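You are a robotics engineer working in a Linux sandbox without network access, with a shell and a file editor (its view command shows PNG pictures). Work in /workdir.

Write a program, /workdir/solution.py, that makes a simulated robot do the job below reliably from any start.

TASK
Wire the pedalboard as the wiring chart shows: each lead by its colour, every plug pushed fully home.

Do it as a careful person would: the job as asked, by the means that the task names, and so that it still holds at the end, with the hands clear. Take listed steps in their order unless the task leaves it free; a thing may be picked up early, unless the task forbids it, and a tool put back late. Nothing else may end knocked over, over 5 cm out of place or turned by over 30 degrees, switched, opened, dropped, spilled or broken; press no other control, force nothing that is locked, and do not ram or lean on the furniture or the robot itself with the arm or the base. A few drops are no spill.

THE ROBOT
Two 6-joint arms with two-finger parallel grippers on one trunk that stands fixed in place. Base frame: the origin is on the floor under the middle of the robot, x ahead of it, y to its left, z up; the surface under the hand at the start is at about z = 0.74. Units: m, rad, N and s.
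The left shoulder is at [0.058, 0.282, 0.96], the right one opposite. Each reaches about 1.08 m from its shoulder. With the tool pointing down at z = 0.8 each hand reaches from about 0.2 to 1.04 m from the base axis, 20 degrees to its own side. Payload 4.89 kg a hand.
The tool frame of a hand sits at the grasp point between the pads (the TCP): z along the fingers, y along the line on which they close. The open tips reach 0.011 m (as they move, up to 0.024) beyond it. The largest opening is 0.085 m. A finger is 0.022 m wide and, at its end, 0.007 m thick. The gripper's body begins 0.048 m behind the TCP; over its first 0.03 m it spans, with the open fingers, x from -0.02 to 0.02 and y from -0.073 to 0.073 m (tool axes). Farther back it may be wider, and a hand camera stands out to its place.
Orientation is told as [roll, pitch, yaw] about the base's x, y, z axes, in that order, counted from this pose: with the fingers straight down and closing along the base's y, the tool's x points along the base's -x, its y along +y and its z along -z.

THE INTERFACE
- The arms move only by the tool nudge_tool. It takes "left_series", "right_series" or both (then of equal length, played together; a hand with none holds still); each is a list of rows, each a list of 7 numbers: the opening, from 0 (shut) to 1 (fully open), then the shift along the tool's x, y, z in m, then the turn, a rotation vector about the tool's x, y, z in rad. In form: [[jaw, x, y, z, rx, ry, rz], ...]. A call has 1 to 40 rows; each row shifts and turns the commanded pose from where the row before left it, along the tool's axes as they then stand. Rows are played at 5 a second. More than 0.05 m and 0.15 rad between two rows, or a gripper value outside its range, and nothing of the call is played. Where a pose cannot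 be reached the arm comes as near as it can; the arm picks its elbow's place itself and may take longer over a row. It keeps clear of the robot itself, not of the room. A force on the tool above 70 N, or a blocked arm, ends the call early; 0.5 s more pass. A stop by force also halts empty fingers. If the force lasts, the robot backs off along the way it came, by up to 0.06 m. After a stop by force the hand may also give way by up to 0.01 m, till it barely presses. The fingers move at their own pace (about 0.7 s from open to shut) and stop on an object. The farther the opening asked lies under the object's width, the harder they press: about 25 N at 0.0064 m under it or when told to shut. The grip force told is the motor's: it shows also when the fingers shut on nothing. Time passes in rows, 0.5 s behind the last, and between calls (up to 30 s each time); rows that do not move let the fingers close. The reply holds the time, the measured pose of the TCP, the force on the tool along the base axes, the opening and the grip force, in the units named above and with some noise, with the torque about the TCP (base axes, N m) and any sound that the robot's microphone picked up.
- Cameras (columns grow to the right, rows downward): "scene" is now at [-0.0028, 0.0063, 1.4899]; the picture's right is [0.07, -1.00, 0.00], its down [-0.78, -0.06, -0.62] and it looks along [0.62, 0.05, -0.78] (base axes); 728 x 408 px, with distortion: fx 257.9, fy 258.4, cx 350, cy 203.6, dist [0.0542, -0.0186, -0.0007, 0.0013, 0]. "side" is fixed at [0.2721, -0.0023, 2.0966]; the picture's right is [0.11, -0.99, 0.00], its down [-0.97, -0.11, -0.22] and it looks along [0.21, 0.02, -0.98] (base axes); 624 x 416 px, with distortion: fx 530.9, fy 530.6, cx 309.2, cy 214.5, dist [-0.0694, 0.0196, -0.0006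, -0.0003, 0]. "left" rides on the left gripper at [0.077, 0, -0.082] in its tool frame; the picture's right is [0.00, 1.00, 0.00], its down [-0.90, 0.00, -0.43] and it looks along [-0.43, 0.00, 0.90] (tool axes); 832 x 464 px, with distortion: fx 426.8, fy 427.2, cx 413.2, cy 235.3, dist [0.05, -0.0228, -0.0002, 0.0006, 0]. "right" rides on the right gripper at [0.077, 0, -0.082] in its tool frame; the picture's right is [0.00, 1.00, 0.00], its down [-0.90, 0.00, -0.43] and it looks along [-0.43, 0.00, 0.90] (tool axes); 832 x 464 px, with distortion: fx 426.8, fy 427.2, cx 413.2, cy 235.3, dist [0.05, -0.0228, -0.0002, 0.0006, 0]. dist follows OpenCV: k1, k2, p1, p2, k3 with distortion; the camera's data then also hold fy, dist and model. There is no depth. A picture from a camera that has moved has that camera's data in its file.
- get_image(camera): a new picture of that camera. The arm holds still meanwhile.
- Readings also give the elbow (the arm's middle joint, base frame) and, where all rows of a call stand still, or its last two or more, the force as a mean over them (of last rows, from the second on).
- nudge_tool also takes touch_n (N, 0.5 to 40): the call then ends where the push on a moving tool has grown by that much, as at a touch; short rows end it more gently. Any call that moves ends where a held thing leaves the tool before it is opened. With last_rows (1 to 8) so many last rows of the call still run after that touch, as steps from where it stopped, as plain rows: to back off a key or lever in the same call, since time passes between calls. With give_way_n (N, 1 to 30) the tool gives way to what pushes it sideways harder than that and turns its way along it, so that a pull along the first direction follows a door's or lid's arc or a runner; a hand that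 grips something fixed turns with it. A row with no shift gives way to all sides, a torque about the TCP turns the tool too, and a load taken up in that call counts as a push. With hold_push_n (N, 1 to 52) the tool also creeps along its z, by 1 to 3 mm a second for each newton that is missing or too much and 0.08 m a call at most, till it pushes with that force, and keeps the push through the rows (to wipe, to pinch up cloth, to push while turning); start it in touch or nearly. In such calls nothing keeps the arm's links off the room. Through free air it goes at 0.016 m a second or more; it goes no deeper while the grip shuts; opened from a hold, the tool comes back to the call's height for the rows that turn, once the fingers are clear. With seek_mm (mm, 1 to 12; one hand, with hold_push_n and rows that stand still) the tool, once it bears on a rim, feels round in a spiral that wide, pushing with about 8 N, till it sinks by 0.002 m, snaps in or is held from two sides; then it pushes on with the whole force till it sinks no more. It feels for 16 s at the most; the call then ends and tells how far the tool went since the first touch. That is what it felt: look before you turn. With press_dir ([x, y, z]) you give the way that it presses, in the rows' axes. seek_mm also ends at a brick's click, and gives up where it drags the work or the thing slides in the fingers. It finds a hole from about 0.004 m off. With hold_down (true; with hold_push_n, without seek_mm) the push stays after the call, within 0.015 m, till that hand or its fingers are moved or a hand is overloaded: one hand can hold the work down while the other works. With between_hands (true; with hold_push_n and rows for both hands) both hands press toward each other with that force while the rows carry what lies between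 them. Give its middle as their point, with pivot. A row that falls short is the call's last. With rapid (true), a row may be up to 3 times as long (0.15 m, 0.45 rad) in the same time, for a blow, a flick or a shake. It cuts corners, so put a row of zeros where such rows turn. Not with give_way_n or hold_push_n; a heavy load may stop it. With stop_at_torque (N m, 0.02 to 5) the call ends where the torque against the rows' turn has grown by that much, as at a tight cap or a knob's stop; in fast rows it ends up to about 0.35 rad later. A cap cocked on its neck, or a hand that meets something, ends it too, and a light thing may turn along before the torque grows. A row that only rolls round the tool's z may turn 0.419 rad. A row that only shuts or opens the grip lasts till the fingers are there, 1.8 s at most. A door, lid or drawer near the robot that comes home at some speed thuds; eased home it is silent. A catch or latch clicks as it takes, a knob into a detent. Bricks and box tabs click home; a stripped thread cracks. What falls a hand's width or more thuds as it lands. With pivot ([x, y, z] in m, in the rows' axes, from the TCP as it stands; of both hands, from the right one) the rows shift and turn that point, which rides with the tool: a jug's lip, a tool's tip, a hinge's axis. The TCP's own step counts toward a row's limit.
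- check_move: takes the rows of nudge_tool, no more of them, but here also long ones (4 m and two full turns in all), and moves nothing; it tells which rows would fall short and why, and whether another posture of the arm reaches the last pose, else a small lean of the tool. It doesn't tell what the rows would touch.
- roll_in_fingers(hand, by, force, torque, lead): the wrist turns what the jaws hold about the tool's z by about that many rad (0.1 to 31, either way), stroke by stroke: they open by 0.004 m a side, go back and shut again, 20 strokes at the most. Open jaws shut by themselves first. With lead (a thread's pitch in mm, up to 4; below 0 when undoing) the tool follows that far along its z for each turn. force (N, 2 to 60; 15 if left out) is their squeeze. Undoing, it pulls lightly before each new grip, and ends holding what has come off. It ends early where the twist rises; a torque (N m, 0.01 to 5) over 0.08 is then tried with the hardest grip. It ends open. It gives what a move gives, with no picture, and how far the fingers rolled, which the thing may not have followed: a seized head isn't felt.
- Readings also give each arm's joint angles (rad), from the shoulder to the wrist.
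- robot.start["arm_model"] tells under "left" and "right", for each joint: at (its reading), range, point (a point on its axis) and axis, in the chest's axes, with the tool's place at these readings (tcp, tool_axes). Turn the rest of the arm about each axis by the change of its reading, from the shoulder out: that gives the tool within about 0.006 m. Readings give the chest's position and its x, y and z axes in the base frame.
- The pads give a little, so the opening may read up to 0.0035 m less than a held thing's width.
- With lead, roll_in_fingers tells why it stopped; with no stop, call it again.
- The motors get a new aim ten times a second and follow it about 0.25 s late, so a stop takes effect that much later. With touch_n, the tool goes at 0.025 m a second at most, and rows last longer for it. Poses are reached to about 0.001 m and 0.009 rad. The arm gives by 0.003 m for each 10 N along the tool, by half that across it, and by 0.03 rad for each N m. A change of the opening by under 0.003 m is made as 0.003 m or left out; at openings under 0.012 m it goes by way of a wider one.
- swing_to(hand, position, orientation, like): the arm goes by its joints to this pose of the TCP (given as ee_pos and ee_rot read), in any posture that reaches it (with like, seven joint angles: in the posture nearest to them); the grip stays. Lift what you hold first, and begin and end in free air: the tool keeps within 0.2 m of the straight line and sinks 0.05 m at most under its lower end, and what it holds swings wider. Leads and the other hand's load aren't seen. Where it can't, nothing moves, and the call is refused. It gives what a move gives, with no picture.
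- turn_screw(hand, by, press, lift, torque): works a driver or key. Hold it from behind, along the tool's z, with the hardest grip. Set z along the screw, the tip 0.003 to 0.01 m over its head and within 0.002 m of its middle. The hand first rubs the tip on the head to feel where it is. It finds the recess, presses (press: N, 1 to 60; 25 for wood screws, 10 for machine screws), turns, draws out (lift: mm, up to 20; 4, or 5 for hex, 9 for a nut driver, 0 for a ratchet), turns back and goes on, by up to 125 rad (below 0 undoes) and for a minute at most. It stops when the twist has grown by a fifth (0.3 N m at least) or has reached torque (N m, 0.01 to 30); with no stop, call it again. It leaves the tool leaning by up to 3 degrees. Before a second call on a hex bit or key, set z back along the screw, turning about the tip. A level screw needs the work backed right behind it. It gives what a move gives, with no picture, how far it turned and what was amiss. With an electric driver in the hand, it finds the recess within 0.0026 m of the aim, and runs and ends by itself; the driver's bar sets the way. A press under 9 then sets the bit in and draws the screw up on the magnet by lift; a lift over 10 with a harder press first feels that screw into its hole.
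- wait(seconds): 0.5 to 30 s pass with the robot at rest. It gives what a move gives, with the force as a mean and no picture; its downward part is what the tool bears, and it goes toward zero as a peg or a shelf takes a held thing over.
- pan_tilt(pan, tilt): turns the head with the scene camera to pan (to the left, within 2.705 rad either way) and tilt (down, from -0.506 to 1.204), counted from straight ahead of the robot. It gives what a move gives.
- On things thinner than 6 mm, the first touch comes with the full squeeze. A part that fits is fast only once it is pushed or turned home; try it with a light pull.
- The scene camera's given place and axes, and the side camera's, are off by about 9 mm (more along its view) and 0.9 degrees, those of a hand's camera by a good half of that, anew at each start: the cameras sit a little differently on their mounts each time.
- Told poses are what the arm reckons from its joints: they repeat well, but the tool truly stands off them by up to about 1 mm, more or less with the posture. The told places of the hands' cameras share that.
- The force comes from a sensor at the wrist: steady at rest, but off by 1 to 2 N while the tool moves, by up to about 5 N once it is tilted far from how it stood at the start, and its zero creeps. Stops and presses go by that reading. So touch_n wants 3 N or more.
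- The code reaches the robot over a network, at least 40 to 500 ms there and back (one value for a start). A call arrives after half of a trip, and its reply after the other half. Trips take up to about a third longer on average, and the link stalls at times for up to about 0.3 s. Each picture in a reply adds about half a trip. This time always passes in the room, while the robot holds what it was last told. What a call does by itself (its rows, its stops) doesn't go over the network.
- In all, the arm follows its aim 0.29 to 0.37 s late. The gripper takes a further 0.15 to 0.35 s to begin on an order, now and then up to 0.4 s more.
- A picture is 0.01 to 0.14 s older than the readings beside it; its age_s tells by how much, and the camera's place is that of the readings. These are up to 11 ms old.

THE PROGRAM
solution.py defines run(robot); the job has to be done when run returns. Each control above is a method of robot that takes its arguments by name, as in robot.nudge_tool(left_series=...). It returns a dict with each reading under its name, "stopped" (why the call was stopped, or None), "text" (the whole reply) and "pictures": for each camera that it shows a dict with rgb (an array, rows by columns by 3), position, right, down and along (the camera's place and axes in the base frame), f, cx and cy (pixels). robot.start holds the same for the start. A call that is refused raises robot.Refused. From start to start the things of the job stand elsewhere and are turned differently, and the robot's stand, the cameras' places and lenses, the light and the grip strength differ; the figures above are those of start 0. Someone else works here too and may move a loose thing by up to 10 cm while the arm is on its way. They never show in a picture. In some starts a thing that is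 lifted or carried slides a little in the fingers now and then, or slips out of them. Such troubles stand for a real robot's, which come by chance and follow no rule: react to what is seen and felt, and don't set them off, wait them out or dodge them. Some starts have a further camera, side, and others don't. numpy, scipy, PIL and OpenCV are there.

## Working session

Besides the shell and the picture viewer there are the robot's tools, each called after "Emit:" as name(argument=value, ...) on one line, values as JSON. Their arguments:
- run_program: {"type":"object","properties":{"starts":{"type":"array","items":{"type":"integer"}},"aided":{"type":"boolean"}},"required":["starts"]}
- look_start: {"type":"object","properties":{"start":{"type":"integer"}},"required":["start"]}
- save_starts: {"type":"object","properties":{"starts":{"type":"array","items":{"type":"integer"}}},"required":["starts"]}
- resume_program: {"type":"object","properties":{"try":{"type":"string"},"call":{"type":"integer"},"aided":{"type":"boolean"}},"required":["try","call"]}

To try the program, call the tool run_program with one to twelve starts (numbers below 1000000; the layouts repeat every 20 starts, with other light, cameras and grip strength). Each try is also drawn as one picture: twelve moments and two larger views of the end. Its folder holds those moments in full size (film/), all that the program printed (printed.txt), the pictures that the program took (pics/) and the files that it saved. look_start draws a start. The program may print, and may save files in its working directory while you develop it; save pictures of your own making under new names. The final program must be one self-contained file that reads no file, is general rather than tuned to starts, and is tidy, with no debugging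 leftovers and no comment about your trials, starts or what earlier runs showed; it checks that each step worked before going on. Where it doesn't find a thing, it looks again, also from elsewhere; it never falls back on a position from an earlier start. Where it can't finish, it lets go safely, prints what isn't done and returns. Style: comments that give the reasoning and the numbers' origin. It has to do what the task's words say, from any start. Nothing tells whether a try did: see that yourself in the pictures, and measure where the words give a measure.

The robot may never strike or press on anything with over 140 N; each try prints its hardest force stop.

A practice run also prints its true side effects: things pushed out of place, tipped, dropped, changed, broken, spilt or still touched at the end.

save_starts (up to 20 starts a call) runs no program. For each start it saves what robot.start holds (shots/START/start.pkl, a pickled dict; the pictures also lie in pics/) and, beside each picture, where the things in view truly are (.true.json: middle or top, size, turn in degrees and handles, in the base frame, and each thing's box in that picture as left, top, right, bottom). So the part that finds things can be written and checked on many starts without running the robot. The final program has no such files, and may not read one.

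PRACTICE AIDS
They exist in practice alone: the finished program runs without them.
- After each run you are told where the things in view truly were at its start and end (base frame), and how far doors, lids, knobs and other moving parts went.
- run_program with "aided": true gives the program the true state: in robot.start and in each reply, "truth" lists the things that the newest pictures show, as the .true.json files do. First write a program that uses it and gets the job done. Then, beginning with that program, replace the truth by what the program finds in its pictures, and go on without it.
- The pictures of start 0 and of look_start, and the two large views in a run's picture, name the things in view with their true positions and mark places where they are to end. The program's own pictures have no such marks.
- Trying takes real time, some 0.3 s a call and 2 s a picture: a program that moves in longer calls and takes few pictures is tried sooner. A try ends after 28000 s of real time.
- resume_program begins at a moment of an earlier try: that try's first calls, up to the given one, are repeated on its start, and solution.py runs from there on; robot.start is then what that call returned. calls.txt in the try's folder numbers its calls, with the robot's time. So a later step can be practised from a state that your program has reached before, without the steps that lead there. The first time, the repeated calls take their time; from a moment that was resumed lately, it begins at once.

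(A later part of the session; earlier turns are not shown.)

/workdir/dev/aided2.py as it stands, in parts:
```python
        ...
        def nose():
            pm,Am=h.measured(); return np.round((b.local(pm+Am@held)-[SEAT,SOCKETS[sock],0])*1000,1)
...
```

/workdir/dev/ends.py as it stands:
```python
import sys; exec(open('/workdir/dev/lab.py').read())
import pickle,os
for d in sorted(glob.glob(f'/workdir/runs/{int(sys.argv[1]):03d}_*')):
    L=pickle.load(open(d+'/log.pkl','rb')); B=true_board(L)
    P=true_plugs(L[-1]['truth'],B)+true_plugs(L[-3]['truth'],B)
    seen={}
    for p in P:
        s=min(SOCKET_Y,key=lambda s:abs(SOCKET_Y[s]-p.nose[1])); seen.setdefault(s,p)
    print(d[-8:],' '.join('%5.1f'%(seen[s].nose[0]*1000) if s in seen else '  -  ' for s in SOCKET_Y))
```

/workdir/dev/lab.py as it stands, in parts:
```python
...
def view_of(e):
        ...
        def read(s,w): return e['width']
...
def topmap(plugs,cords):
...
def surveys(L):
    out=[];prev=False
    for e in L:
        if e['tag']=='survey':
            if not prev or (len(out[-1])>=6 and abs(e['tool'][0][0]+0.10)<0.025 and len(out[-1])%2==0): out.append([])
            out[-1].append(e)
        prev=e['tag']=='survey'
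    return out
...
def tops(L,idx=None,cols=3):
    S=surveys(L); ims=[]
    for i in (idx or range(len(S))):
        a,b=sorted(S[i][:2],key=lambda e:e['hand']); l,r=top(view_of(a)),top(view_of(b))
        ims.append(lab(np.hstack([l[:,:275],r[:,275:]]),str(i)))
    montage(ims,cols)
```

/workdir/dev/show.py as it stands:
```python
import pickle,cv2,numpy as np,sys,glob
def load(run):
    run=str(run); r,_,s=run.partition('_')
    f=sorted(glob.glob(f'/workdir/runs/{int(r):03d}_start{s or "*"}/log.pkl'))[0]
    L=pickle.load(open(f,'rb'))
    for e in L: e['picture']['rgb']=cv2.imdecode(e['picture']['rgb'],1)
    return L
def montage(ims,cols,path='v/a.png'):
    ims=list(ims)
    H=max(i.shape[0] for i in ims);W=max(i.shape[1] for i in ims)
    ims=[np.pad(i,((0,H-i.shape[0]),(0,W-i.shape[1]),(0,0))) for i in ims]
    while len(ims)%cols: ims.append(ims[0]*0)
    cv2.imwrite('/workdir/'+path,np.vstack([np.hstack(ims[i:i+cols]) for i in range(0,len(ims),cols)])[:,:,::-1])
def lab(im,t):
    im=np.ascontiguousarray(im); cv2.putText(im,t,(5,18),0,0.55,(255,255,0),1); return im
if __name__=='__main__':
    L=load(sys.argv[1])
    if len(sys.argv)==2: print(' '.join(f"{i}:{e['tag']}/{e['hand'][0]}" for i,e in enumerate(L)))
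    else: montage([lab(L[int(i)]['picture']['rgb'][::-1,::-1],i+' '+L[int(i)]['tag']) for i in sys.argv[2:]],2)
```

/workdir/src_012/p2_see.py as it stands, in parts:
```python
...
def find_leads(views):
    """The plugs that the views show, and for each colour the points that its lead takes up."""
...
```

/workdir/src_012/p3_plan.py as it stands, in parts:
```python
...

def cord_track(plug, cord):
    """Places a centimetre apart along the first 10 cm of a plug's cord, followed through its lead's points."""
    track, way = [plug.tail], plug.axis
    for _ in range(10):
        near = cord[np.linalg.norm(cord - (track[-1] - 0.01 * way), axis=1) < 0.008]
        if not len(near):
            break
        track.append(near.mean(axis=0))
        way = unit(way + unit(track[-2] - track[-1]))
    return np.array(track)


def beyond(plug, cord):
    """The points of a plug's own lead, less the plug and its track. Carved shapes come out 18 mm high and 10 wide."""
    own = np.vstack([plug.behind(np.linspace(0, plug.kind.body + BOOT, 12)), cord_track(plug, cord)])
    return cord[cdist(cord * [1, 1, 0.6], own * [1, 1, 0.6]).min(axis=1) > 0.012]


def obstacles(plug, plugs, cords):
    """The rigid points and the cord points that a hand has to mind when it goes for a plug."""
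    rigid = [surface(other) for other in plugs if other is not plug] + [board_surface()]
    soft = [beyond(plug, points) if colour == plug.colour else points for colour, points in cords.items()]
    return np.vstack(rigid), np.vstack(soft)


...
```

Emit:
run_program(starts=[14,15,0,4,8,26,32,36,23,27,54,38], aided=true)

```text
start 14: the program ran to its end; ended at 649 s after 427 calls; force stops 0; side effects: none; picture: runs/016_start14/film.png
truly, at the start (base frame, m): yellow lead middle [0.598, 0.342, 0.743]; yellow plug middle [0.72, 0.35, 0.746], turned -116.0 degrees; yellow plug middle [0.668, 0.242, 0.746], turned -116.0 degrees; red lead middle [0.525, 0.101, 0.744]; red plug middle [0.634, 0.172, 0.747], turned -83.0 degrees; red plug middle [0.649, 0.055, 0.747], turned -87.0 degrees; white lead middle [0.554, 0.037, 0.743]; white plug middle [0.654, 0.108, 0.746], turned -84.0 degrees; white plug middle [0.667, -0.012, 0.746], turned -84.0 degrees; blue lead middle [0.479, -0.234, 0.742]; blue plug middle [0.602, -0.189, 0.747], turned -97.0 degrees; blue plug middle [0.587, -0.307, 0.747], turned -97.0 degrees; wiring chart middle [0.952, -0.027, 0.885], turned -90.0 degrees
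truly, at the end (base frame, m): yellow lead middle [0.615, 0.141, 0.762]; yellow plug middle [0.72, 0.18, 0.781], turned -90.0 degrees; yellow plug middle [0.72, 0.107, 0.781], turned -90.0 degrees; red lead middle [0.625, 0.105, 0.763]; red plug middle [0.726, 0.22, 0.781], turned -90.0 degrees; red plug middle [0.726, -0.011, 0.781], turned -90.0 degrees; white lead middle [0.615, 0.003, 0.76]; white plug middle [0.72, 0.059, 0.781], turned -90.0 degrees; white plug middle [0.72, -0.05, 0.781], turned -90.0 degrees; blue lead middle [0.611, -0.13, 0.761]; blue plug middle [0.726, -0.089, 0.781], turned -90.0 degrees; blue plug middle [0.726, -0.173, 0.781], turned -90.0 degrees; flannel middle [0.668, -0.702, 0.764], its own corners [[0.707, -0.701, 0.741], [0.662, -0.791, 0.741], [0.638, -0.734, 0.741], [0.656, -0.557, 0.741]], 23% lying open
All eight plugs are home.

start 15: the program ran to its end; ended at 665 s after 424 calls; force stops 0; side effects: none; picture: runs/016_start15/film.png
truly, at the start (base frame, m): yellow lead middle [0.493, 0.154, 0.744]; yellow plug middle [0.612, 0.18, 0.746], turned -107.0 degrees; yellow plug middle [0.578, 0.065, 0.746], turned -109.0 degrees; red lead middle [0.562, 0.065, 0.743]; red plug middle [0.683, 0.114, 0.747], turned -95.0 degrees; red plug middle [0.673, -0.005, 0.747], turned -95.0 degrees; white lead middle [0.488, -0.04, 0.743]; white plug middle [0.596, 0.021, 0.746], turned -89.0 degrees; white plug middle [0.593, -0.102, 0.746], turned -91.0 degrees; blue lead middle [0.556, -0.223, 0.743]; blue plug middle [0.67, -0.157, 0.747], turned -87.0 degrees; blue plug middle [0.676, -0.276, 0.747], turned -87.0 degrees; wiring chart middle [0.951, -0.008, 0.885], turned -90.0 degrees
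truly, at the end (base frame, m): yellow lead middle [0.615, 0.091, 0.761]; yellow plug middle [0.72, 0.13, 0.781], turned -90.0 degrees; yellow plug middle [0.72, 0.057, 0.781], turned -90.0 degrees; red lead middle [0.626, 0.054, 0.76]; red plug middle [0.726, 0.17, 0.781], turned -90.0 degrees; red plug middle [0.726, -0.061, 0.781], turned -90.0 degrees; white lead middle [0.615, -0.043, 0.76]; white plug middle [0.72, 0.009, 0.781], turned -90.0 degrees; white plug middle [0.72, -0.1, 0.78], turned -90.0 degrees; blue lead middle [0.611, -0.18, 0.76]; blue plug middle [0.726, -0.139, 0.781], turned -90.0 degrees; blue plug middle [0.726, -0.223, 0.781], turned -90.0 degrees; flannel middle [0.668, -0.752, 0.764], its own corners [[0.707, -0.752, 0.741], [0.662, -0.842, 0.741], [0.638, -0.785, 0.741], [0.656, -0.607, 0.741]], 23% lying open
All eight plugs are home.

start 0: the program ran to its end; ended at 772 s after 453 calls; force stops 0; side effects: none; picture: runs/016_start0/film.png
truly, at the start (base frame, m): yellow lead middle [0.537, 0.137, 0.743]; yellow plug middle [0.645, 0.197, 0.746], turned -90.0 degrees; yellow plug middle [0.642, 0.077, 0.746], turned -91.0 degrees; red lead middle [0.49, 0.078, 0.744]; red plug middle [0.609, 0.139, 0.747], turned -84.0 degrees; red plug middle [0.606, 0.021, 0.747], turned -91.0 degrees; white lead middle [0.448, 0.072, 0.745]; white plug middle [0.567, 0.099, 0.746], turned -106.0 degrees; white plug middle [0.533, -0.02, 0.746], turned -111.0 degrees; blue lead middle [0.503, -0.178, 0.743]; blue plug middle [0.61, -0.102, 0.747], turned -82.0 degrees; blue plug middle [0.626, -0.221, 0.747], turned -82.0 degrees
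truly, at the end (base frame, m): yellow lead middle [0.565, 0.137, 0.76]; yellow plug middle [0.67, 0.18, 0.781], turned -90.0 degrees; yellow plug middle [0.67, 0.107, 0.781], turned -90.0 degrees; red lead middle [0.574, 0.106, 0.766]; red plug middle [0.676, 0.22, 0.781], turned -90.0 degrees; red plug middle [0.676, -0.011, 0.781], turned -90.0 degrees; white lead middle [0.565, 0.004, 0.762]; white plug middle [0.67, 0.059, 0.781], turned -90.0 degrees; white plug middle [0.67, -0.05, 0.781], turned -90.0 degrees; blue lead middle [0.561, -0.13, 0.76]; blue plug middle [0.676, -0.089, 0.781], turned -90.0 degrees; blue plug middle [0.676, -0.173, 0.781], turned -90.0 degrees; flannel middle [0.618, -0.702, 0.764], its own corners [[0.657, -0.702, 0.741], [0.612, -0.792, 0.741], [0.588, -0.735, 0.741], [0.606, -0.557, 0.741]], 23% lying open
SUPPLY 18 V: the fingers did not close on the body alone | All eight plugs are home.

start 4: the program ran to its end; ended at 680 s after 415 calls; force stops 0; side effects: none; picture: runs/016_start4/film.png
truly, at the start (base frame, m): yellow lead middle [0.652, -0.006, 0.744]; yellow plug middle [0.719, 0.09, 0.746], turned -69.0 degrees; yellow plug middle [0.78, -0.016, 0.746], turned -65.0 degrees; red lead middle [0.641, -0.013, 0.743]; red plug middle [0.759, 0.05, 0.747], turned -87.0 degrees; red plug middle [0.757, -0.07, 0.747], turned -88.0 degrees; white lead middle [0.611, -0.141, 0.743]; white plug middle [0.729, -0.108, 0.746], turned -103.0 degrees; white plug middle [0.701, -0.225, 0.746], turned -103.0 degrees; blue lead middle [0.669, -0.35, 0.743]; blue plug middle [0.78, -0.28, 0.747], turned -85.0 degrees; blue plug middle [0.79, -0.399, 0.747], turned -85.0 degrees
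truly, at the end (base frame, m): yellow lead middle [0.715, 0.042, 0.76]; yellow plug middle [0.82, 0.08, 0.781], turned -90.0 degrees; yellow plug middle [0.82, 0.007, 0.781], turned -90.0 degrees; red lead middle [0.725, 0.005, 0.763]; red plug middle [0.826, 0.12, 0.781], turned -90.0 degrees; red plug middle [0.826, -0.111, 0.781], turned -90.0 degrees; white lead middle [0.715, -0.096, 0.76]; white plug middle [0.82, -0.041, 0.781], turned -90.0 degrees; white plug middle [0.82, -0.15, 0.781], turned -90.0 degrees; blue lead middle [0.711, -0.23, 0.76]; blue plug middle [0.826, -0.189, 0.781], turned -90.0 degrees; blue plug middle [0.826, -0.273, 0.781], turned -90.0 degrees
All eight plugs are home.

start 8: the program ran to its end; ended at 789 s after 471 calls; force stops 0; side effects: none; picture: runs/016_start8/film.png
truly, at the start (base frame, m): yellow lead middle [0.639, 0.133, 0.743]; yellow plug middle [0.694, 0.242, 0.746], turned -56.0 degrees; yellow plug middle [0.761, 0.142, 0.746], turned -56.0 degrees; red lead middle [0.642, -0.152, 0.743]; red plug middle [0.743, -0.067, 0.747], turned -78.0 degrees; red plug middle [0.769, -0.185, 0.747], turned -78.0 degrees; white lead middle [0.68, -0.205, 0.744]; white plug middle [0.776, -0.129, 0.746], turned -81.0 degrees; white plug middle [0.795, -0.248, 0.746], turned -82.0 degrees; blue lead middle [0.553, -0.266, 0.74]; blue plug middle [0.652, -0.181, 0.747], turned -77.0 degrees; blue plug middle [0.68, -0.296, 0.747], turned -76.0 degrees
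truly, at the end (base frame, m): yellow lead middle [0.715, 0.047, 0.759]; yellow plug middle [0.82, 0.08, 0.781], turned -90.0 degrees; yellow plug middle [0.819, 0.007, 0.78], turned -91.0 degrees; red lead middle [0.725, 0.003, 0.764]; red plug middle [0.826, 0.12, 0.781], turned -90.0 degrees; red plug middle [0.826, -0.111, 0.781], turned -90.0 degrees; white lead middle [0.716, -0.095, 0.761]; white plug middle [0.82, -0.041, 0.781], turned -90.0 degrees; white plug middle [0.82, -0.15, 0.781], turned -90.0 degrees; blue lead middle [0.711, -0.232, 0.76]; blue plug middle [0.826, -0.189, 0.781], turned -90.0 degrees; blue plug middle [0.826, -0.273, 0.781], turned -90.0 degrees
 pull r@556 [ 4.5  2.1  1.3  1.1  1.1  1.6  7.1 29.8 31.8] [-22.8  66.2   0. ] | All eight plugs are home.

start 26: the program ran to its end; ended at 943 s after 481 calls; force stops 0; side effects: none; picture: runs/016_start26/film.png
truly, at the start (base frame, m): yellow lead middle [0.618, 0.361, 0.743]; yellow plug middle [0.726, 0.419, 0.746], turned -91.0 degrees; yellow plug middle [0.724, 0.299, 0.746], turned -91.0 degrees; red lead middle [0.541, -0.027, 0.744]; red plug middle [0.625, 0.072, 0.747], turned -67.0 degrees; red plug middle [0.672, -0.036, 0.747], turned -69.0 degrees; white lead middle [0.618, -0.021, 0.743]; white plug middle [0.731, 0.026, 0.746], turned -96.0 degrees; white plug middle [0.717, -0.091, 0.746], turned -95.0 degrees; blue lead middle [0.638, -0.285, 0.743]; blue plug middle [0.722, -0.184, 0.747], turned -67.0 degrees; blue plug middle [0.768, -0.295, 0.747], turned -67.0 degrees
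truly, at the end (base frame, m): yellow lead middle [0.665, 0.192, 0.76]; yellow plug middle [0.77, 0.23, 0.781], turned -90.0 degrees; yellow plug middle [0.77, 0.157, 0.781], turned -90.0 degrees; red lead middle [0.674, 0.154, 0.766]; red plug middle [0.776, 0.27, 0.781], turned -90.0 degrees; red plug middle [0.776, 0.039, 0.781], turned -90.0 degrees; white lead middle [0.665, 0.056, 0.76]; white plug middle [0.77, 0.109, 0.781], turned -90.0 degrees; white plug middle [0.77, 0.0, 0.781], turned -90.0 degrees; blue lead middle [0.661, -0.08, 0.76]; blue plug middle [0.776, -0.039, 0.781], turned -90.0 degrees; blue plug middle [0.776, -0.123, 0.781], turned -90.0 degrees; flannel middle [0.718, -0.652, 0.764], its own corners [[0.757, -0.652, 0.741], [0.712, -0.742, 0.741], [0.688, -0.685, 0.741], [0.706, -0.507, 0.741]], 23% lying open
TUNER OUT: something is under the fingers | All eight plugs are home.

start 32: the program ran to its end; ended at 1114 s after 681 calls; force stops 0; side effects: none; picture: runs/016_start32/film.png
truly, at the start (base frame, m): yellow lead middle [0.607, 0.113, 0.743]; yellow plug middle [0.723, 0.153, 0.746], turned -100.0 degrees; yellow plug middle [0.702, 0.036, 0.746], turned -101.0 degrees; red lead middle [0.663, 0.054, 0.743]; red plug middle [0.784, 0.103, 0.747], turned -95.0 degrees; red plug middle [0.773, -0.017, 0.747], turned -95.0 degrees; white lead middle [0.681, -0.15, 0.744]; white plug middle [0.765, -0.06, 0.746], turned -72.0 degrees; white plug middle [0.801, -0.176, 0.746], turned -73.0 degrees; blue lead middle [0.631, -0.248, 0.743]; blue plug middle [0.762, -0.251, 0.747], turned -120.0 degrees; blue plug middle [0.705, -0.358, 0.747], turned -120.0 degrees
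truly, at the end (base frame, m): yellow lead middle [0.765, 0.095, 0.761]; yellow plug middle [0.87, 0.13, 0.781], turned -90.0 degrees; yellow plug middle [0.87, 0.057, 0.781], turned -90.0 degrees; red lead middle [0.776, 0.055, 0.759]; red plug middle [0.876, 0.17, 0.781], turned -90.0 degrees; red plug middle [0.876, -0.061, 0.781], turned -90.0 degrees; white lead middle [0.771, -0.045, 0.757]; white plug middle [0.87, 0.009, 0.781], turned -90.0 degrees; white plug middle [0.869, -0.1, 0.779], turned -90.0 degrees; blue lead middle [0.747, -0.163, 0.753]; blue plug middle [0.846, -0.088, 0.748], turned -89.0 degrees; blue plug middle [0.876, -0.223, 0.781], turned -90.0 degrees
DRIVE OUT: something is under the fingers | DRIVE OUT: something is under the fingers |  pull r@713 [13.9 13.8 14.  14.2 11.9 11.9 12.1 12.3 12.5] [-25.5 -65.2   0. ] | DRIVE OUT: the fingers did not close on the cord | DRIVE OUT: something is under the fingers |  pull r@814 [14.  13.8 14.  14.2 14.4 14.6 14.8 15.  15.2] [-39.9 -57.5  -0. ] | DRIVE OUT: the fingers did not close on the cord |  pull r@861 [13.7 13.8 14.  12.1 11.7 11.9 12.2 14.8 15.2] [-35.8 -60.2   0. ] | DRIVE OUT: the fingers did not close on the cord | DRIVE OUT: something is under the fingers |  pull r@959 [13.8 13.8 14.

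start 36: the program ran to its end; ended at 713 s after 420 calls; force stops 0; side effects: none; picture: runs/016_start36/film.png
truly, at the start (base frame, m): yellow lead middle [0.693, 0.316, 0.743]; yellow plug middle [0.816, 0.311, 0.746], turned -122.0 degrees; yellow plug middle [0.752, 0.209, 0.746], turned -122.0 degrees; red lead middle [0.629, 0.043, 0.743]; red plug middle [0.733, 0.123, 0.747], turned -80.0 degrees; red plug middle [0.754, 0.005, 0.747], turned -80.0 degrees; white lead middle [0.652, -0.174, 0.744]; white plug middle [0.706, -0.075, 0.746], turned -52.0 degrees; white plug middle [0.78, -0.169, 0.746], turned -52.0 degrees; blue lead middle [0.579, -0.125, 0.742]; blue plug middle [0.708, -0.15, 0.747], turned -128.0 degrees; blue plug middle [0.634, -0.244, 0.747], turned -128.0 degrees
truly, at the end (base frame, m): yellow lead middle [0.715, 0.092, 0.761]; yellow plug middle [0.82, 0.13, 0.781], turned -90.0 degrees; yellow plug middle [0.82, 0.057, 0.781], turned -90.0 degrees; red lead middle [0.726, 0.055, 0.761]; red plug middle [0.826, 0.17, 0.781], turned -90.0 degrees; red plug middle [0.826, -0.061, 0.781], turned -90.0 degrees; white lead middle [0.718, -0.03, 0.762]; white plug middle [0.82, 0.009, 0.781], turned -90.0 degrees; white plug middle [0.82, -0.1, 0.781], turned -90.0 degrees; blue lead middle [0.711, -0.181, 0.761]; blue plug middle [0.826, -0.139, 0.781], turned -90.0 degrees; blue plug middle [0.826, -0.223, 0.781], turned -90.0 degrees
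All eight plugs are home.

start 23: the program ran to its end; ended at 668 s after 430 calls; force stops 0; side effects: none; picture: runs/016_start23/film.png
truly, at the start (base frame, m): yellow lead middle [0.472, -0.028, 0.742]; yellow plug middle [0.535, 0.082, 0.746], turned -58.0 degrees; yellow plug middle [0.59, -0.023, 0.746], turned -57.0 degrees; red lead middle [0.499, -0.016, 0.744]; red plug middle [0.617, 0.038, 0.747], turned -92.0 degrees; red plug middle [0.613, -0.081, 0.747], turned -94.0 degrees; white lead middle [0.509, -0.152, 0.743]; white plug middle [0.627, -0.12, 0.746], turned -104.0 degrees; white plug middle [0.598, -0.236, 0.746], turned -104.0 degrees; blue lead middle [0.554, -0.365, 0.743]; blue plug middle [0.672, -0.306, 0.747], turned -91.0 degrees; blue plug middle [0.67, -0.426, 0.747], turned -91.0 degrees
truly, at the end (base frame, m): yellow lead middle [0.615, 0.038, 0.761]; yellow plug middle [0.72, 0.08, 0.781], turned -91.0 degrees; yellow plug middle [0.72, 0.007, 0.781], turned -90.0 degrees; red lead middle [0.627, -0.003, 0.766]; red plug middle [0.726, 0.12, 0.781], turned -90.0 degrees; red plug middle [0.726, -0.111, 0.781], turned -90.0 degrees; white lead middle [0.615, -0.095, 0.76]; white plug middle [0.72, -0.041, 0.781], turned -90.0 degrees; white plug middle [0.72, -0.15, 0.781], turned -90.0 degrees; blue lead middle [0.611, -0.23, 0.76]; blue plug middle [0.726, -0.189, 0.781], turned -90.0 degrees; blue plug middle [0.726, -0.273, 0.781], turned -90.0 degrees
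All eight plugs are home.

start 27: the program ran to its end; ended at 844 s after 420 calls; force stops 0; side effects: none; picture: runs/016_start27/film.png
truly, at the start (base frame, m): yellow lead middle [0.717, 0.341, 0.743]; yellow plug middle [0.837, 0.366, 0.746], turned -108.0 degrees; yellow plug middle [0.8, 0.251, 0.746], turned -108.0 degrees; red lead middle [0.69, -0.063, 0.744]; red plug middle [0.779, 0.034, 0.747], turned -67.0 degrees; red plug middle [0.819, -0.077, 0.747], turned -71.0 degrees; white lead middle [0.712, 0.046, 0.743]; white plug middle [0.817, 0.112, 0.746], turned -86.0 degrees; white plug middle [0.819, -0.008, 0.746], turned -86.0 degrees; blue lead middle [0.657, -0.255, 0.743]; blue plug middle [0.781, -0.213, 0.747], turned -99.0 degrees; blue plug middle [0.763, -0.332, 0.747], turned -99.0 degrees
truly, at the end (base frame, m): yellow lead middle [0.765, 0.141, 0.762]; yellow plug middle [0.87, 0.18, 0.781], turned -90.0 degrees; yellow plug middle [0.87, 0.107, 0.781], turned -90.0 degrees; red lead middle [0.775, 0.105, 0.763]; red plug middle [0.876, 0.22, 0.781], turned -90.0 degrees; red plug middle [0.876, -0.011, 0.781], turned -90.0 degrees; white lead middle [0.765, 0.003, 0.76]; white plug middle [0.87, 0.059, 0.781], turned -90.0 degrees; white plug middle [0.87, -0.05, 0.781], turned -90.0 degrees; blue lead middle [0.761, -0.13, 0.76]; blue plug middle [0.876, -0.089, 0.781], turned -90.0 degrees; blue plug middle [0.876, -0.173, 0.781], turned -90.0 degrees
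All eight plugs are home.

start 54: the program ran to its end; ended at 661 s after 428 calls; force stops 0; side effects: none; picture: runs/016_start54/film.png
truly, at the start (base frame, m): yellow lead middle [0.598, 0.342, 0.743]; yellow plug middle [0.72, 0.35, 0.746], turned -116.0 degrees; yellow plug middle [0.668, 0.242, 0.746], turned -116.0 degrees; red lead middle [0.525, 0.101, 0.744]; red plug middle [0.634, 0.172, 0.747], turned -83.0 degrees; red plug middle [0.649, 0.055, 0.747], turned -87.0 degrees; white lead middle [0.554, 0.037, 0.743]; white plug middle [0.654, 0.108, 0.746], turned -84.0 degrees; white plug middle [0.667, -0.012, 0.746], turned -84.0 degrees; blue lead middle [0.479, -0.234, 0.742]; blue plug middle [0.602, -0.189, 0.747], turned -97.0 degrees; blue plug middle [0.587, -0.307, 0.747], turned -97.0 degrees; flannel middle [0.668, -0.702, 0.764], its own corners [[0.707, -0.701, 0.741], [0.662, -0.791, 0.741], [0.638, -0.734, 0.741], [0.656, -0.557, 0.741]], 23% lying open
truly, at the end (base frame, m): yellow lead middle [0.615, 0.142, 0.762]; yellow plug middle [0.72, 0.18, 0.781], turned -90.0 degrees; yellow plug middle [0.72, 0.107, 0.781], turned -90.0 degrees; red lead middle [0.625, 0.105, 0.764]; red plug middle [0.726, 0.22, 0.781], turned -90.0 degrees; red plug middle [0.726, -0.011, 0.781], turned -90.0 degrees; white lead middle [0.615, 0.003, 0.76]; white plug middle [0.72, 0.059, 0.781], turned -90.0 degrees; white plug middle [0.72, -0.05, 0.781], turned -90.0 degrees; blue lead middle [0.611, -0.13, 0.761]; blue plug middle [0.726, -0.089, 0.781], turned -90.0 degrees; blue plug middle [0.726, -0.173, 0.781], turned -90.0 degrees; flannel middle [0.668, -0.702, 0.764], its own corners [[0.707, -0.701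, 0.741], [0.662, -0.791, 0.741], [0.638, -0.734, 0.741], [0.656, -0.557, 0.741]], 23% lying open
All eight plugs are home.

start 38: the program ran to its end; ended at 663 s after 430 calls; force stops 0; side effects: none; picture: runs/016_start38/film.png
truly, at the start (base frame, m): yellow lead middle [0.523, 0.235, 0.743]; yellow plug middle [0.633, 0.29, 0.746], turned -93.0 degrees; yellow plug middle [0.627, 0.17, 0.746], turned -93.0 degrees; red lead middle [0.485, 0.061, 0.744]; red plug middle [0.613, 0.088, 0.747], turned -105.0 degrees; red plug middle [0.582, -0.028, 0.747], turned -107.0 degrees; white lead middle [0.558, 0.002, 0.743]; white plug middle [0.674, 0.041, 0.746], turned -100.0 degrees; white plug middle [0.652, -0.077, 0.746], turned -101.0 degrees; blue lead middle [0.571, -0.261, 0.743]; blue plug middle [0.651, -0.157, 0.747], turned -65.0 degrees; blue plug middle [0.702, -0.265, 0.747], turned -65.0 degrees
truly, at the end (base frame, m): yellow lead middle [0.615, 0.191, 0.76]; yellow plug middle [0.72, 0.23, 0.781], turned -90.0 degrees; yellow plug middle [0.72, 0.157, 0.781], turned -90.0 degrees; red lead middle [0.626, 0.15, 0.767]; red plug middle [0.726, 0.27, 0.781], turned -90.0 degrees; red plug middle [0.726, 0.039, 0.781], turned -90.0 degrees; white lead middle [0.615, 0.052, 0.759]; white plug middle [0.719, 0.109, 0.78], turned -91.0 degrees; white plug middle [0.72, 0.0, 0.781], turned -90.0 degrees; blue lead middle [0.611, -0.081, 0.761]; blue plug middle [0.726, -0.039, 0.781], turned -90.0 degrees; blue plug middle [0.726, -0.123, 0.781], turned -90.0 degrees; flannel middle [0.668, -0.652, 0.764], its own corners [[0.707, -0.652, 0.741], [0.662, -0.742, 0.741], [0.638, -0.685, 0.741], [0.656, -0.507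, 0.741]], 23% lying open
All eight plugs are home.
```

```bash
cd /workdir; python3 dev/stats.py 16 | cut -c1-700; python3 dev/ends.py 16; grep -h check runs/016_start8/trace.txt runs/016_start38/trace.txt; grep "^round\|^[A-Z]" runs/016_start32/trace.txt | cut -c1-130 | head -34
cat > /tmp/a.py <<'EOF'
exec(open('/workdir/dev/lab.py').read())
L=load('16_32'); tops(L,range(9))
EOF
python3 /tmp/a.py
```

```text
016_start0 SUPPLY 18 V: the fingers did not close on the body alone
016_start14 
016_start15 
016_start23 DRIVE 18 V r@284 rim 0.1 ready[-0.2, 0.5]
016_start26 TUNER 9 V l@184 rim 2.0 ready[-0.7, -0.4] | TUNER OUT: something is under the fingers | AMP IN r@704 rim 1.7 ready[0.2, -0.2]
016_start27 
016_start32 DRIVE OUT: something is under the fingers | SUPPLY 9 V l@586 moved [0.4797, 0.1, 2.2, 0.1, 0.3, 2.3] | SUPPLY 9 V l@586 rim 0.5 ready[-0.5, 0.2] | DRIVE OUT: something is under the fingers |  pull r@713 [13.9 13.8 14.  14.2 11.9 11.9 12.1 12.3 12.5] [ | DRIVE OUT: the fingers did not close on the cord | DRIVE OUT: something is under the fingers |  pull r@814 [14.  13.8 14.  14.2 14.4 14.6 14.8 15.  15.2] [ | DRIVE OUT: the fingers did not close on the cord |  pull r@861 [13.7 13.8 14.  12.1 11.7 11.9 12.2 14.8 15.2] [ | DRIVE OUT: the fingers did not close on the cord | DRIVE OUT: something is under the fingers |  pull r@959 [13.8 13.8 14.  13.9 14.4 14.6 14.8 15.  15.2] [ | DRIV
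016_start36 SUPPLY 18 V l@232 moved [0.5558, 0.1, 0.4, 0.1, 0.2, 2.3]
016_start38 
016_start4 
016_start54 DRIVE 18 V r@290 rim 0.8 ready[0.5, 0.7]
016_start8 DRIVE 18 V r@397 rim 1.7 ready[0.2, 1.1] |  pull r@556 [ 4.5  2.1  1.3  1.1  1.1  1.6  7.1 29.8 31.8] [
DC depths [0.1 0.5 0.8 1.7 2.  3.9 4.1 4.4 4.5 4.5 4.7 4.7 4.8 4.8] jack [ 1.7 12.6 14.6 18.1 18.3 18.4 18.5 18.6 18.7 18.7 18.8 18.8 18.8 18.9]
in 95 mean [-0.   0.2 -3.  -0.1  0.5] sd [0.2 0.3 0.3 0.4 0.5] min [-0.6 -0.5 -3.9 -1.1 -0.5] max [ 0.4  1.1 -2.2  1.   2.5]
shove 96 mean [-19.2   0.    3.2   0.3] sd [1.5 2.9 1.5 0.5] min [-25.3  -4.6  -1.6  -0.8] max [-16.1   4.9   6.6   1.7]
sight 101 mean [ 6.3 -0.1  0.2 -0.1 -0.   0.5  0.   0.   0. ] sd [0.9 0.2 0.7 0.2 0.3 0.6 0.1 0.2 0.1] min [ 4.  -0.7 -1.1 -0.7 -0.8 -1.  -0.2 -0.4 -0.3] max [8.  0.4 2.3 0.5 0.7 2.3 0.3 0.4 0.4]
pick 96 mean [ 0.2 -0.1 -0.3 -0.2 28.9] sd [0.5 0.5 0.9 1.2 5.6] min [ -0.9  -1.3  -1.8 -12.   20. ] max [ 1.5  1.4  2.2  0.2 40.3]
check 104 mean [-0.  40.8 -0.  -0.4  9. ] sd [4.2 4.7 0.7 1.2 0.4] min [-30.    7.3  -2.8  -7.6   7.7] max [ 1.6 42.3  4.7  3.6  9.6]
inspect [0.67, 0.6861, 0.7608, 0.7608, 0.7691]
6_start0   0.7   0.7   0.7   0.7   0.7   0.7   0.7   0.7
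_start14   0.7   0.7   0.7   0.7   0.7   0.7   0.7   0.7
_start15   0.7   0.7   0.7   0.7   0.7   0.7   0.7   0.7
_start23   0.7   0.7   0.7   0.7   0.7   0.7   0.7   0.7
_start26   0.7   0.7   0.7   0.7   0.7   0.7   0.7   0.7
_start27   0.7   0.7   0.7   0.7   0.7   0.7   0.7   0.7
_start32   0.7   0.7   0.7   0.7   0.7  -0.3   -     0.7
_start36   0.7   0.7   0.7   0.7   0.7   0.7   0.7   0.7
_start38   0.7   0.7   0.7  -0.3   0.7   0.7   0.7   0.7
6_start4   0.7   0.7   0.7   0.7   0.7   0.7   0.7   0.7
_start54   0.7   0.7   0.7   0.7   0.7   0.7   0.7   0.7
6_start8   0.7   0.7  -0.3   0.7   0.7   0.7   0.7   0.7
 check TUNER 9 V y[  1.4 -39.8  40.4] y-0.3 t0.1 0.8938
 check SUPPLY 18 V w[   1.6 -161.3   40.2] y-0.2 t0.7 0.8318
 check SUPPLY 9 V y[   1.3 -113.1   40.2] y-0.9 t2.7 0.885
 check TUNER OUT r[ 1.3  0.3 40.5] y0.3 t-0.1 0.8977
 check DRIVE 18 V w[   0.  -270.1   42.1] y-0.1 t-2.2 0.8954
 check DRIVE OUT b[   0.4 -309.1   41.9] y-0.3 t0.0 0.9247
 check AMP IN b[   0.5 -392.8   42. ] y0.1 t0.6 0.9449
 check DRIVE IN r[   0.2 -231.2   41.9] y0.1 t-0.1 0.9282
 check SUPPLY 9 V y[   0.6 -113.2   41.1] y-0.3 t-0.9 0.9056
 check SUPPLY 18 V w[   0.3 -161.3   40.9] y-0.7 t1.6 0.8374
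 check TUNER OUT r[ 0.8 -0.1 41.1] y0.4 t-0.5 0.9059
 check TUNER 9 V y[  0.7 -40.   41.3] y0.2 t-0.1 0.9114
 check DRIVE OUT b[   0.5 -308.9   41.6] y-0.0 t-0.4 0.9153
 check AMP IN b[   0.4 -393.    41.9] y-0.2 t-0.5 0.9372
 check DRIVE IN r[   0.4 -231.1   41.6] y0.8 t-0.5 0.9067
 check DRIVE 18 V w[   0.3 -270.    41.4] y0.4 t-1.2 0.8725
round 8 0 [(0.4, 'TUNER OUT'), (0.4, 'DRIVE IN'), (0.7, 'DRIVE 18 V')]
TUNER OUT l@79 r[-90.6 -67.5   7.5] y-5.2 t0.4
round 8 1 [(0.5, 'DRIVE IN'), (0.8, 'DRIVE 18 V'), (1.3, 'DRIVE OUT')]
DRIVE IN r@160 r[-100.9 -193.9    7.3] y-22.7 t0.5
round 8 2 [(10.7, 'SUPPLY 18 V'), (10.7, 'DRIVE 18 V'), (10.9, 'DRIVE OUT')]
SUPPLY 18 V l@236 w[-104.5 -225.9    5.9] y17.9 t-0.3
round 8 3 [(11.3, 'DRIVE 18 V'), (12.0, 'TUNER 9 V'), (12.3, 'DRIVE OUT')]
DRIVE 18 V r@310 w[ -55.8 -355.9    6.3] y2.5 t0.2
round 8 4 [(27.9, 'TUNER 9 V'), (28.0, 'AMP IN'), (29.1, 'SUPPLY 9 V')]
TUNER 9 V l@384 y[-145.8  -18.3    6.4] y-11.7 t1.4
round 8 5 [(30.4, 'AMP IN'), (30.9, 'SUPPLY 9 V'), (32.9, 'DRIVE OUT')]
AMP IN r@457 b[-176.4 -529.2    7.1] y-65.6 t-0.7
round 8 6 [(29.1, 'DRIVE OUT'), (29.1, 'SUPPLY 9 V')]
DRIVE OUT r@533 b[ -33.7 -292.9    8.7] y-13.7 t-11.0
DRIVE OUT: something is under the fingers
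round 8 6 [(33.4, 'SUPPLY 9 V'), (36.7, 'DRIVE OUT')]
SUPPLY 9 V l@586 y[-104.6 -159.1    5.5] y-17.8 t-3.6
round 8 7 [(22.0, 'DRIVE OUT')]
DRIVE OUT r@666 b[ -29.  -274.4    7.1] y-1.9 t-9.6
DRIVE OUT: something is under the fingers
round 8 7 [(29.3, 'DRIVE OUT')]
DRIVE OUT r@713 b[ -24.7 -258.7    6.8] y-0.2 t-7.9
DRIVE OUT: the fingers did not close on the cord
round 8 7 [(35.6, 'DRIVE OUT')]
DRIVE OUT r@762 b[ -24.6 -265.5    7.4] y1.1 t-10.2
DRIVE OUT: something is under the fingers
round 8 7 [(46.5, 'DRIVE OUT')]
DRIVE OUT r@814 b[ -24.5 -253.3    8.2] y3.7 t-13.7
DRIVE OUT: the fingers did not close on the cord
round 8 7 [(49.4, 'DRIVE OUT')]
DRIVE OUT r@861 b[ -27.7 -245.     5.6] y7.7 t-9.9
DRIVE OUT: the fingers did not close on the cord
round 8 7 [(41.8, 'DRIVE OUT')]
DRIVE OUT r@908 b[ -24.9 -258.7    7.3] y2.8 t-7.3
```

View /workdir/v/a.png

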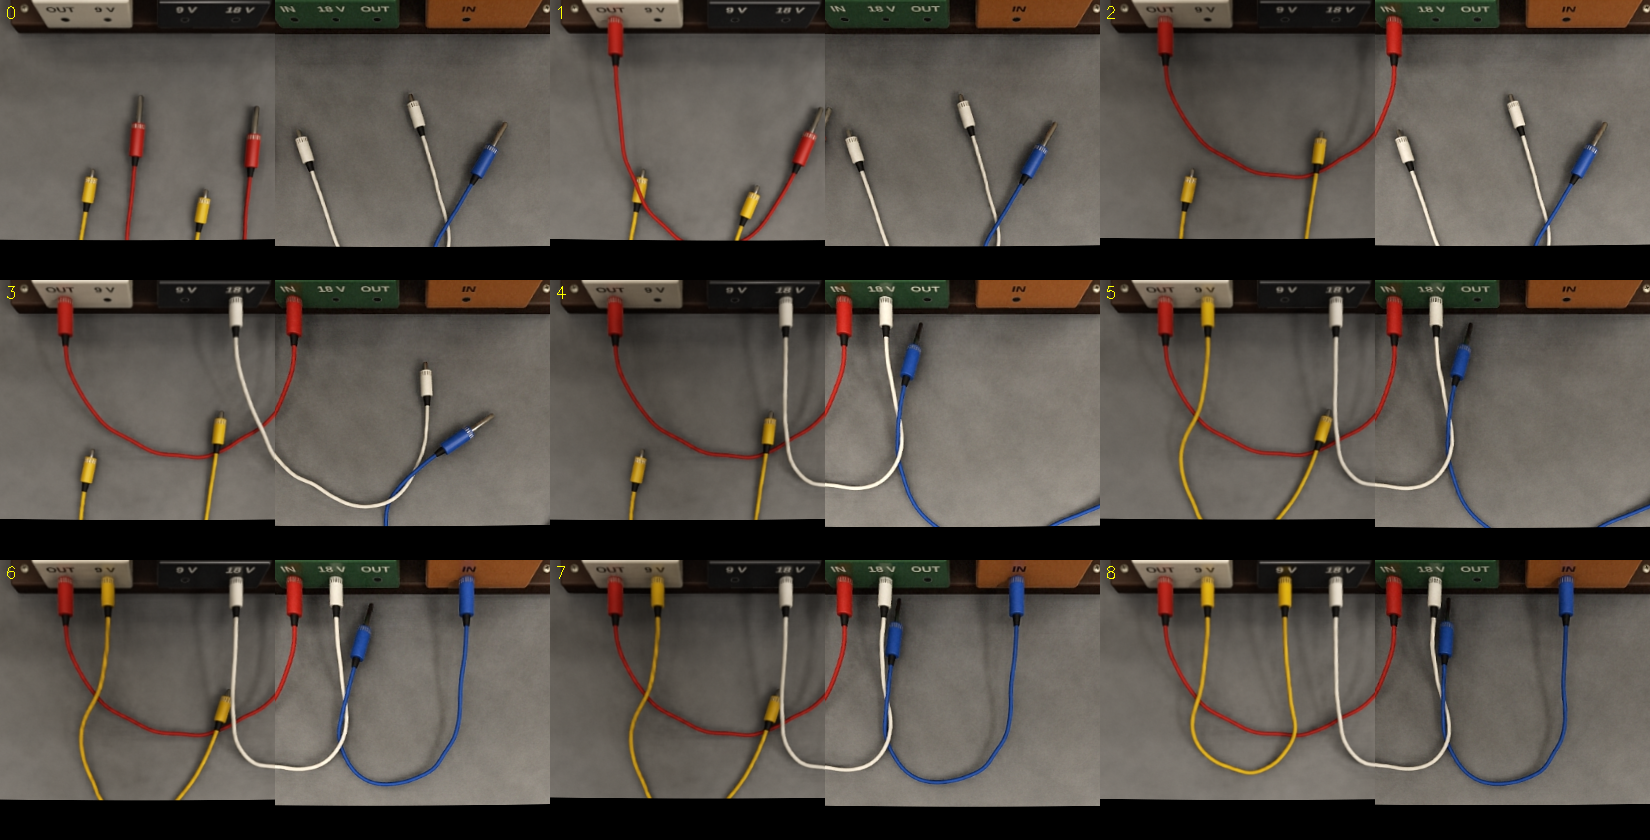

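```bash
cd /workdir; grep -A7 "^DRIVE OUT r@\(533\|666\|713\|814\|861\)" runs/016_start32/trace.txt | grep -v "matches\|round" | cut -c1-150; grep "^round\|^[A-Z]" runs/013_start12/trace.txt | cut -c1-130
cat > /tmp/a.py <<'EOF'
exec(open('/workdir/dev/lab.py').read())
L=load('16_32'); S=surveys(L); ims=[]
for i in (2,6,8,12):
    plugs,cords=find_leads([view_of(e) for e in S[i]])
    ims.append(lab(topmap(plugs,cords)[100:480,330:950],str(i)))
    if i in (6,8):
        for p in plugs:
            if p.colour=='blue' and p.nose[2]<0.02: print(cord_track(p,cords['blue']).T*1000)
        w=[p for p in plugs if p.colour=='white' and p.nose[1]<-0.2][0]; print(cord_track(w,cords['white']).T*1000)
montage(ims,2)
EOF
python3 /tmp/a.py
```

```text
DRIVE OUT r@533 b[ -33.7 -292.9    8.7] y-13.7 t-11.0
  rooms 2 [-6 15 -7] [ -5   6 -10] [  4  -3 -11]
 inspect r@549 b[ -33.6 -292.7    8.2] y-13.1 t-10.9 0.9229
  rooms 2 [-6 15 -7] [ -4   6 -10] [  4  -3 -11]
  entry [-4. -8.  0.] 5.229
DRIVE OUT: something is under the fingers
--
DRIVE OUT r@666 b[ -29.  -274.4    7.1] y-1.9 t-9.6
  rooms 2 [ -9   6 -11] [ -4  -3 -10] [  5 -10 -11]
 inspect r@679 b[ -29.7 -275.     8.3] y-2.3 t-9.4 0.9164
  rooms 2 [-10   5 -10] [ -3  -3 -11] [  6  -9 -10]
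  entry [ -0. -12.   0.] 5.216
DRIVE OUT: something is under the fingers
DRIVE OUT r@713 b[ -24.7 -258.7    6.8] y-0.2 t-7.9
 pull r@713 [13.9 13.8 14.  14.2 11.9 11.9 12.1 12.3 12.5] [-25.5 -65.2   0. ]
  entry [ 8. 16.  0.] 5.626
  pinched 0
DRIVE OUT: the fingers did not close on the cord
DRIVE OUT r@762 b[ -24.6 -265.5    7.4] y1.1 t-10.2
--
DRIVE OUT r@814 b[ -24.5 -253.3    8.2] y3.7 t-13.7
  rooms 0 [-11   5 -11] [-10  -4 -11] [ -3  -7 -11]
 pull r@814 [14.  13.8 14.  14.2 14.4 14.6 14.8 15.  15.2] [-39.9 -57.5  -0. ]
  entry [  8. -16.   0.] 7.046
  pinched 0
DRIVE OUT: the fingers did not close on the cord
DRIVE OUT r@861 b[ -27.7 -245.     5.6] y7.7 t-9.9
 pull r@861 [13.7 13.8 14.  12.1 11.7 11.9 12.2 14.8 15.2] [-35.8 -60.2   0. ]
  entry [ 4. 16.  0.] 6.608
  pinched 0
DRIVE OUT: the fingers did not close on the cord
DRIVE OUT r@908 b[ -24.9 -258.7    7.3] y2.8 t-7.3
round 8 0 [(0.4, 'TUNER OUT'), (0.4, 'DRIVE IN'), (0.7, 'DRIVE 18 V')]
TUNER OUT l@64 r[-91.3 -68.2   8.7] y-5.1 t-0.1
round 8 1 [(0.5, 'DRIVE IN'), (0.8, 'DRIVE 18 V'), (1.3, 'DRIVE OUT')]
DRIVE IN r@130 r[-102.1 -194.4    8.6] y-22.8 t-0.2
round 8 2 [(9.5, 'DRIVE 18 V'), (9.7, 'DRIVE OUT'), (9.9, 'TUNER 9 V')]
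DRIVE 18 V r@189 w[ -68.8 -341.7    7.5] y16.8 t-0.5
round 8 3 [(21.4, 'DRIVE OUT'), (21.7, 'TUNER 9 V'), (22.7, 'SUPPLY 9 V')]
DRIVE OUT r@247 b[ -84.8 -426.     8.1] y-58.5 t-0.9
round 8 4 [(24.7, 'AMP IN'), (24.9, 'TUNER 9 V'), (25.8, 'SUPPLY 9 V')]
AMP IN r@309 b[-175.3 -532.8    7.9] y-64.1 t-0.8
round 8 5 [(23.0, 'TUNER 9 V'), (23.1, 'SUPPLY 9 V'), (27.8, 'SUPPLY 18 V')]
TUNER 9 V l@381 y[-144.7  -15.7    7.9] y3.0 t0.0
round 8 6 [(26.7, 'SUPPLY 9 V'), (30.5, 'SUPPLY 18 V')]
SUPPLY 9 V l@439 y[ -93.7 -175.8    8. ] y-17.3 t-3.7
round 8 7 [(13.6, 'SUPPLY 18 V')]
SUPPLY 18 V l@496 w[ -91.  -209.2    7.7] y7.3 t-1.0
round 8 8 []
All eight plugs are home.
[[ -76.1  -85.3  -95.2 -104.7 -114.  -124.  -133.7 -141.9 -148.7 -159.6 -167.6]
 [-282.6 -279.9 -277.3 -274.8 -272.7 -270.  -268.  -266.6 -266.2 -268.9 -271.7]
 [  17.2   17.    17.    17.1   16.    14.4   12.7   10.7    8.2    3.7    3.3]]
[[ -35.6  -45.4  -56.2  -65.6  -72.7  -82.1  -91.2  -99.5 -105.3 -115.8 -125.8]
 [-270.  -270.  -270.9 -271.6 -271.6 -271.7 -272.1 -272.3 -272.7 -274.6 -273.6]
 [  41.4   39.9   38.1   36.    33.    27.7   23.4   18.4   14.3   10.4    7.9]]
[[ -72.8  -83.5  -93.1 -103.  -112.2 -122.5 -132.  -140.9 -149.  -159.1 -167.5]
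 [-272.9 -271.9 -271.8 -271.5 -271.4 -271.4 -271.5 -272.1 -273.7 -277.5 -281.9]
 [  14.6   14.2   14.5   14.3   13.    10.8    8.9    6.2    4.2    3.6    3.3]]
[[ -35.7  -45.4  -54.3  -63.2  -71.5  -80.8  -90.   -97.9 -104.2 -115.6 -125.4]
 [-267.6 -266.3 -264.9 -264.5 -265.1 -266.  -267.3 -268.5 -270.  -274.8 -275.8]
 [  40.5   37.9   34.3   29.7   26.    21.8   18.3   14.2   11.     7.8    6.7]]
```

View /workdir/v/a.png

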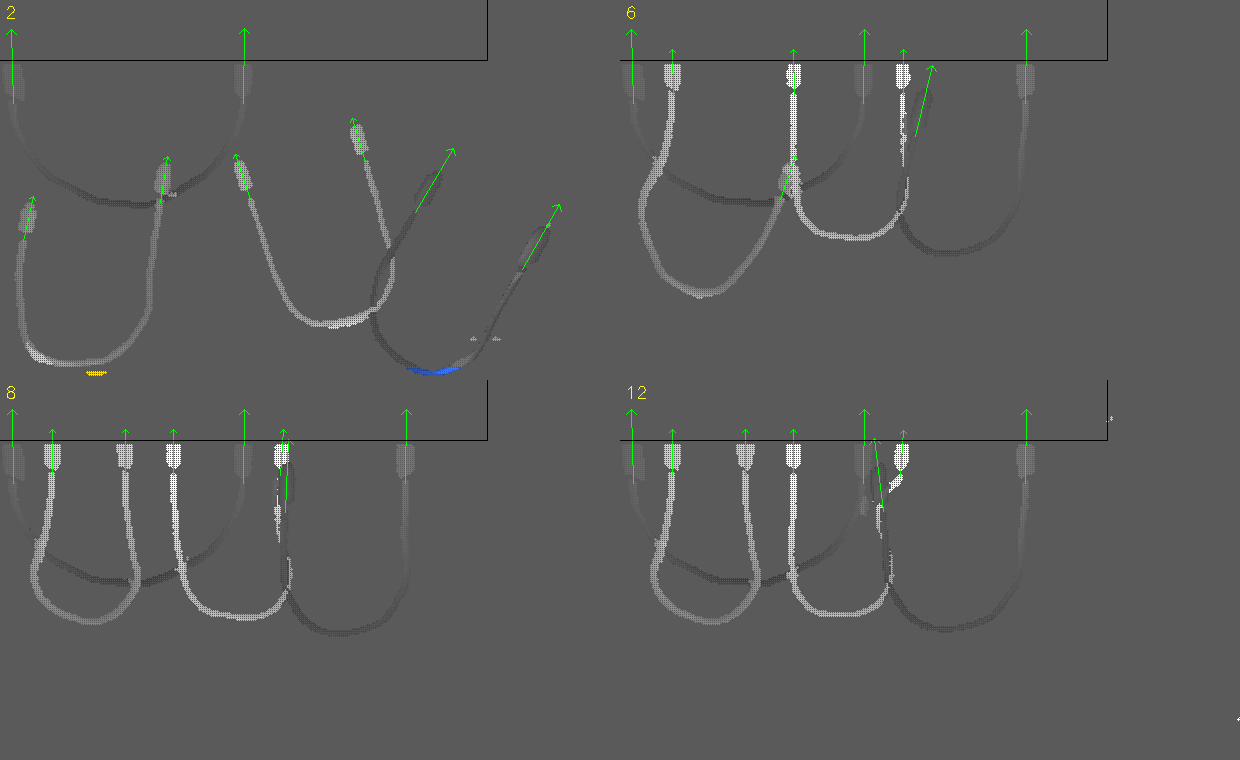

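```bash
cd /workdir; awk '$2>=683 && $2<=716' runs/016_start32/calls.txt | tr '\n' ';'; echo; awk '$2>=505 && $2<=545' runs/016_start32/calls.txt | tr '\n' ';'
python3 - <<'EOF'
p='src/p3_plan.py'; s=open(p).read()
s=s.replace('''def cord_track(plug, cord):
    """Places a centimetre apart along the first 10 cm of a plug's cord, followed through its lead's points."""
    track, way = [plug.tail], plug.axis
    for _ in range(10):
        near = cord[np.linalg.norm(cord - (track[-1] - 0.01 * way), axis=1) < 0.008]
''','''def cord_track(plug, cord, length):
    """Places a centimetre apart along the first `length` of a plug's cord, followed through its lead's points."""
    track, way = [plug.tail], plug.axis
    for _ in range(round(length / 0.01)):
        near = cord[np.linalg.norm(cord - (track[-1] - 0.01 * way), axis=1) < 0.008]
''')
s=s.replace("def beyond(plug, cord):","def beyond(plug, cord, length=0.1):").replace("cord_track(plug, cord)])","cord_track(plug, cord, length)])")
s=s.replace("def obstacles(plug, plugs, cords):","def obstacles(plug, plugs, cords, length=0.1):").replace("soft = [beyond(plug, points) if","soft = [beyond(plug, points, length) if")
open(p,'w').write(s)
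EOF
cat > /tmp/a.py <<'EOF'
exec(open('/workdir/dev/lab.py').read())
import pickle
# how far does the tracker get, over many surveys
tot=[]
for r in ('16_32','16_0','16_8'):
    L=load(r); S=surveys(L)
    for i in range(0,len(S),2):
        plugs,cords=find_leads([view_of(e) for e in S[i]])
        n=[len(cord_track(p,cords[p.colour],0.22))-1 for p in plugs if p.nose[2]<0.025]
        print(r,i,n)
        pickle.dump(([(p.colour,p.nose,p.yaw,p.tilt) for p in plugs],cords),open(f'/tmp/sv_{r}_{i}.pkl','wb'))
EOF
python3 /tmp/a.py
```

```text
417 684.6 s nudge_tool;418 686.3 s nudge_tool;419 689.0 s nudge_tool;420 690.0 s nudge_tool;421 692.2 s nudge_tool;422 693.4 s nudge_tool;423 695.9 s nudge_tool;424 697.0 s wait;425 697.2 s get_image;426 701.1 s nudge_tool;427 702.3 s wait;428 702.5 s get_image;429 704.6 s nudge_tool;430 705.9 s wait;431 706.0 s get_image;432 708.3 s nudge_tool;433 709.5 s wait;434 709.6 s get_image;435 711.8 s nudge_tool;436 712.9 s wait;437 713.1 s get_image;438 715.3 s nudge_tool;
303 505.4 s nudge_tool;304 508.0 s nudge_tool;305 509.5 s nudge_tool;306 511.0 s nudge_tool;307 512.4 s nudge_tool;308 513.5 s nudge_tool;309 515.9 s nudge_tool;310 517.1 s wait;311 517.3 s get_image;312 521.2 s nudge_tool;313 522.4 s wait;314 522.5 s get_image;315 524.7 s nudge_tool;316 525.9 s wait;317 526.0 s get_image;318 528.2 s nudge_tool;319 529.3 s wait;320 529.5 s get_image;321 531.6 s nudge_tool;322 532.9 s wait;323 533.0 s get_image;324 535.1 s nudge_tool;325 536.3 s wait;326 536.5 s get_image;327 542.8 s nudge_tool;16_32 0 [22, 22, 15, 18, 22, 22, 22, 22]
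16_32 2 [22, 22, 22, 22, 22, 22]
16_32 4 [22, 22, 22, 22]
16_32 6 [22, 22]
16_32 8 [22]
16_32 10 [22]
16_32 12 [22]
16_32 14 [22]
16_32 16 [22]
16_0 0 [22, 22, 22, 22, 22, 22, 22, 22]
16_0 2 [22, 22, 22, 22, 22, 22]
16_0 4 [22, 22, 22, 22]
16_0 6 [22, 22]
16_0 8 [22]
16_8 0 [22, 22, 22, 22, 22, 22, 16, 14]
16_8 2 [22, 22, 22, 22, 16, 15]
16_8 4 [22, 9, 22, 22]
16_8 6 [10, 22]
16_8 8 [22]
```

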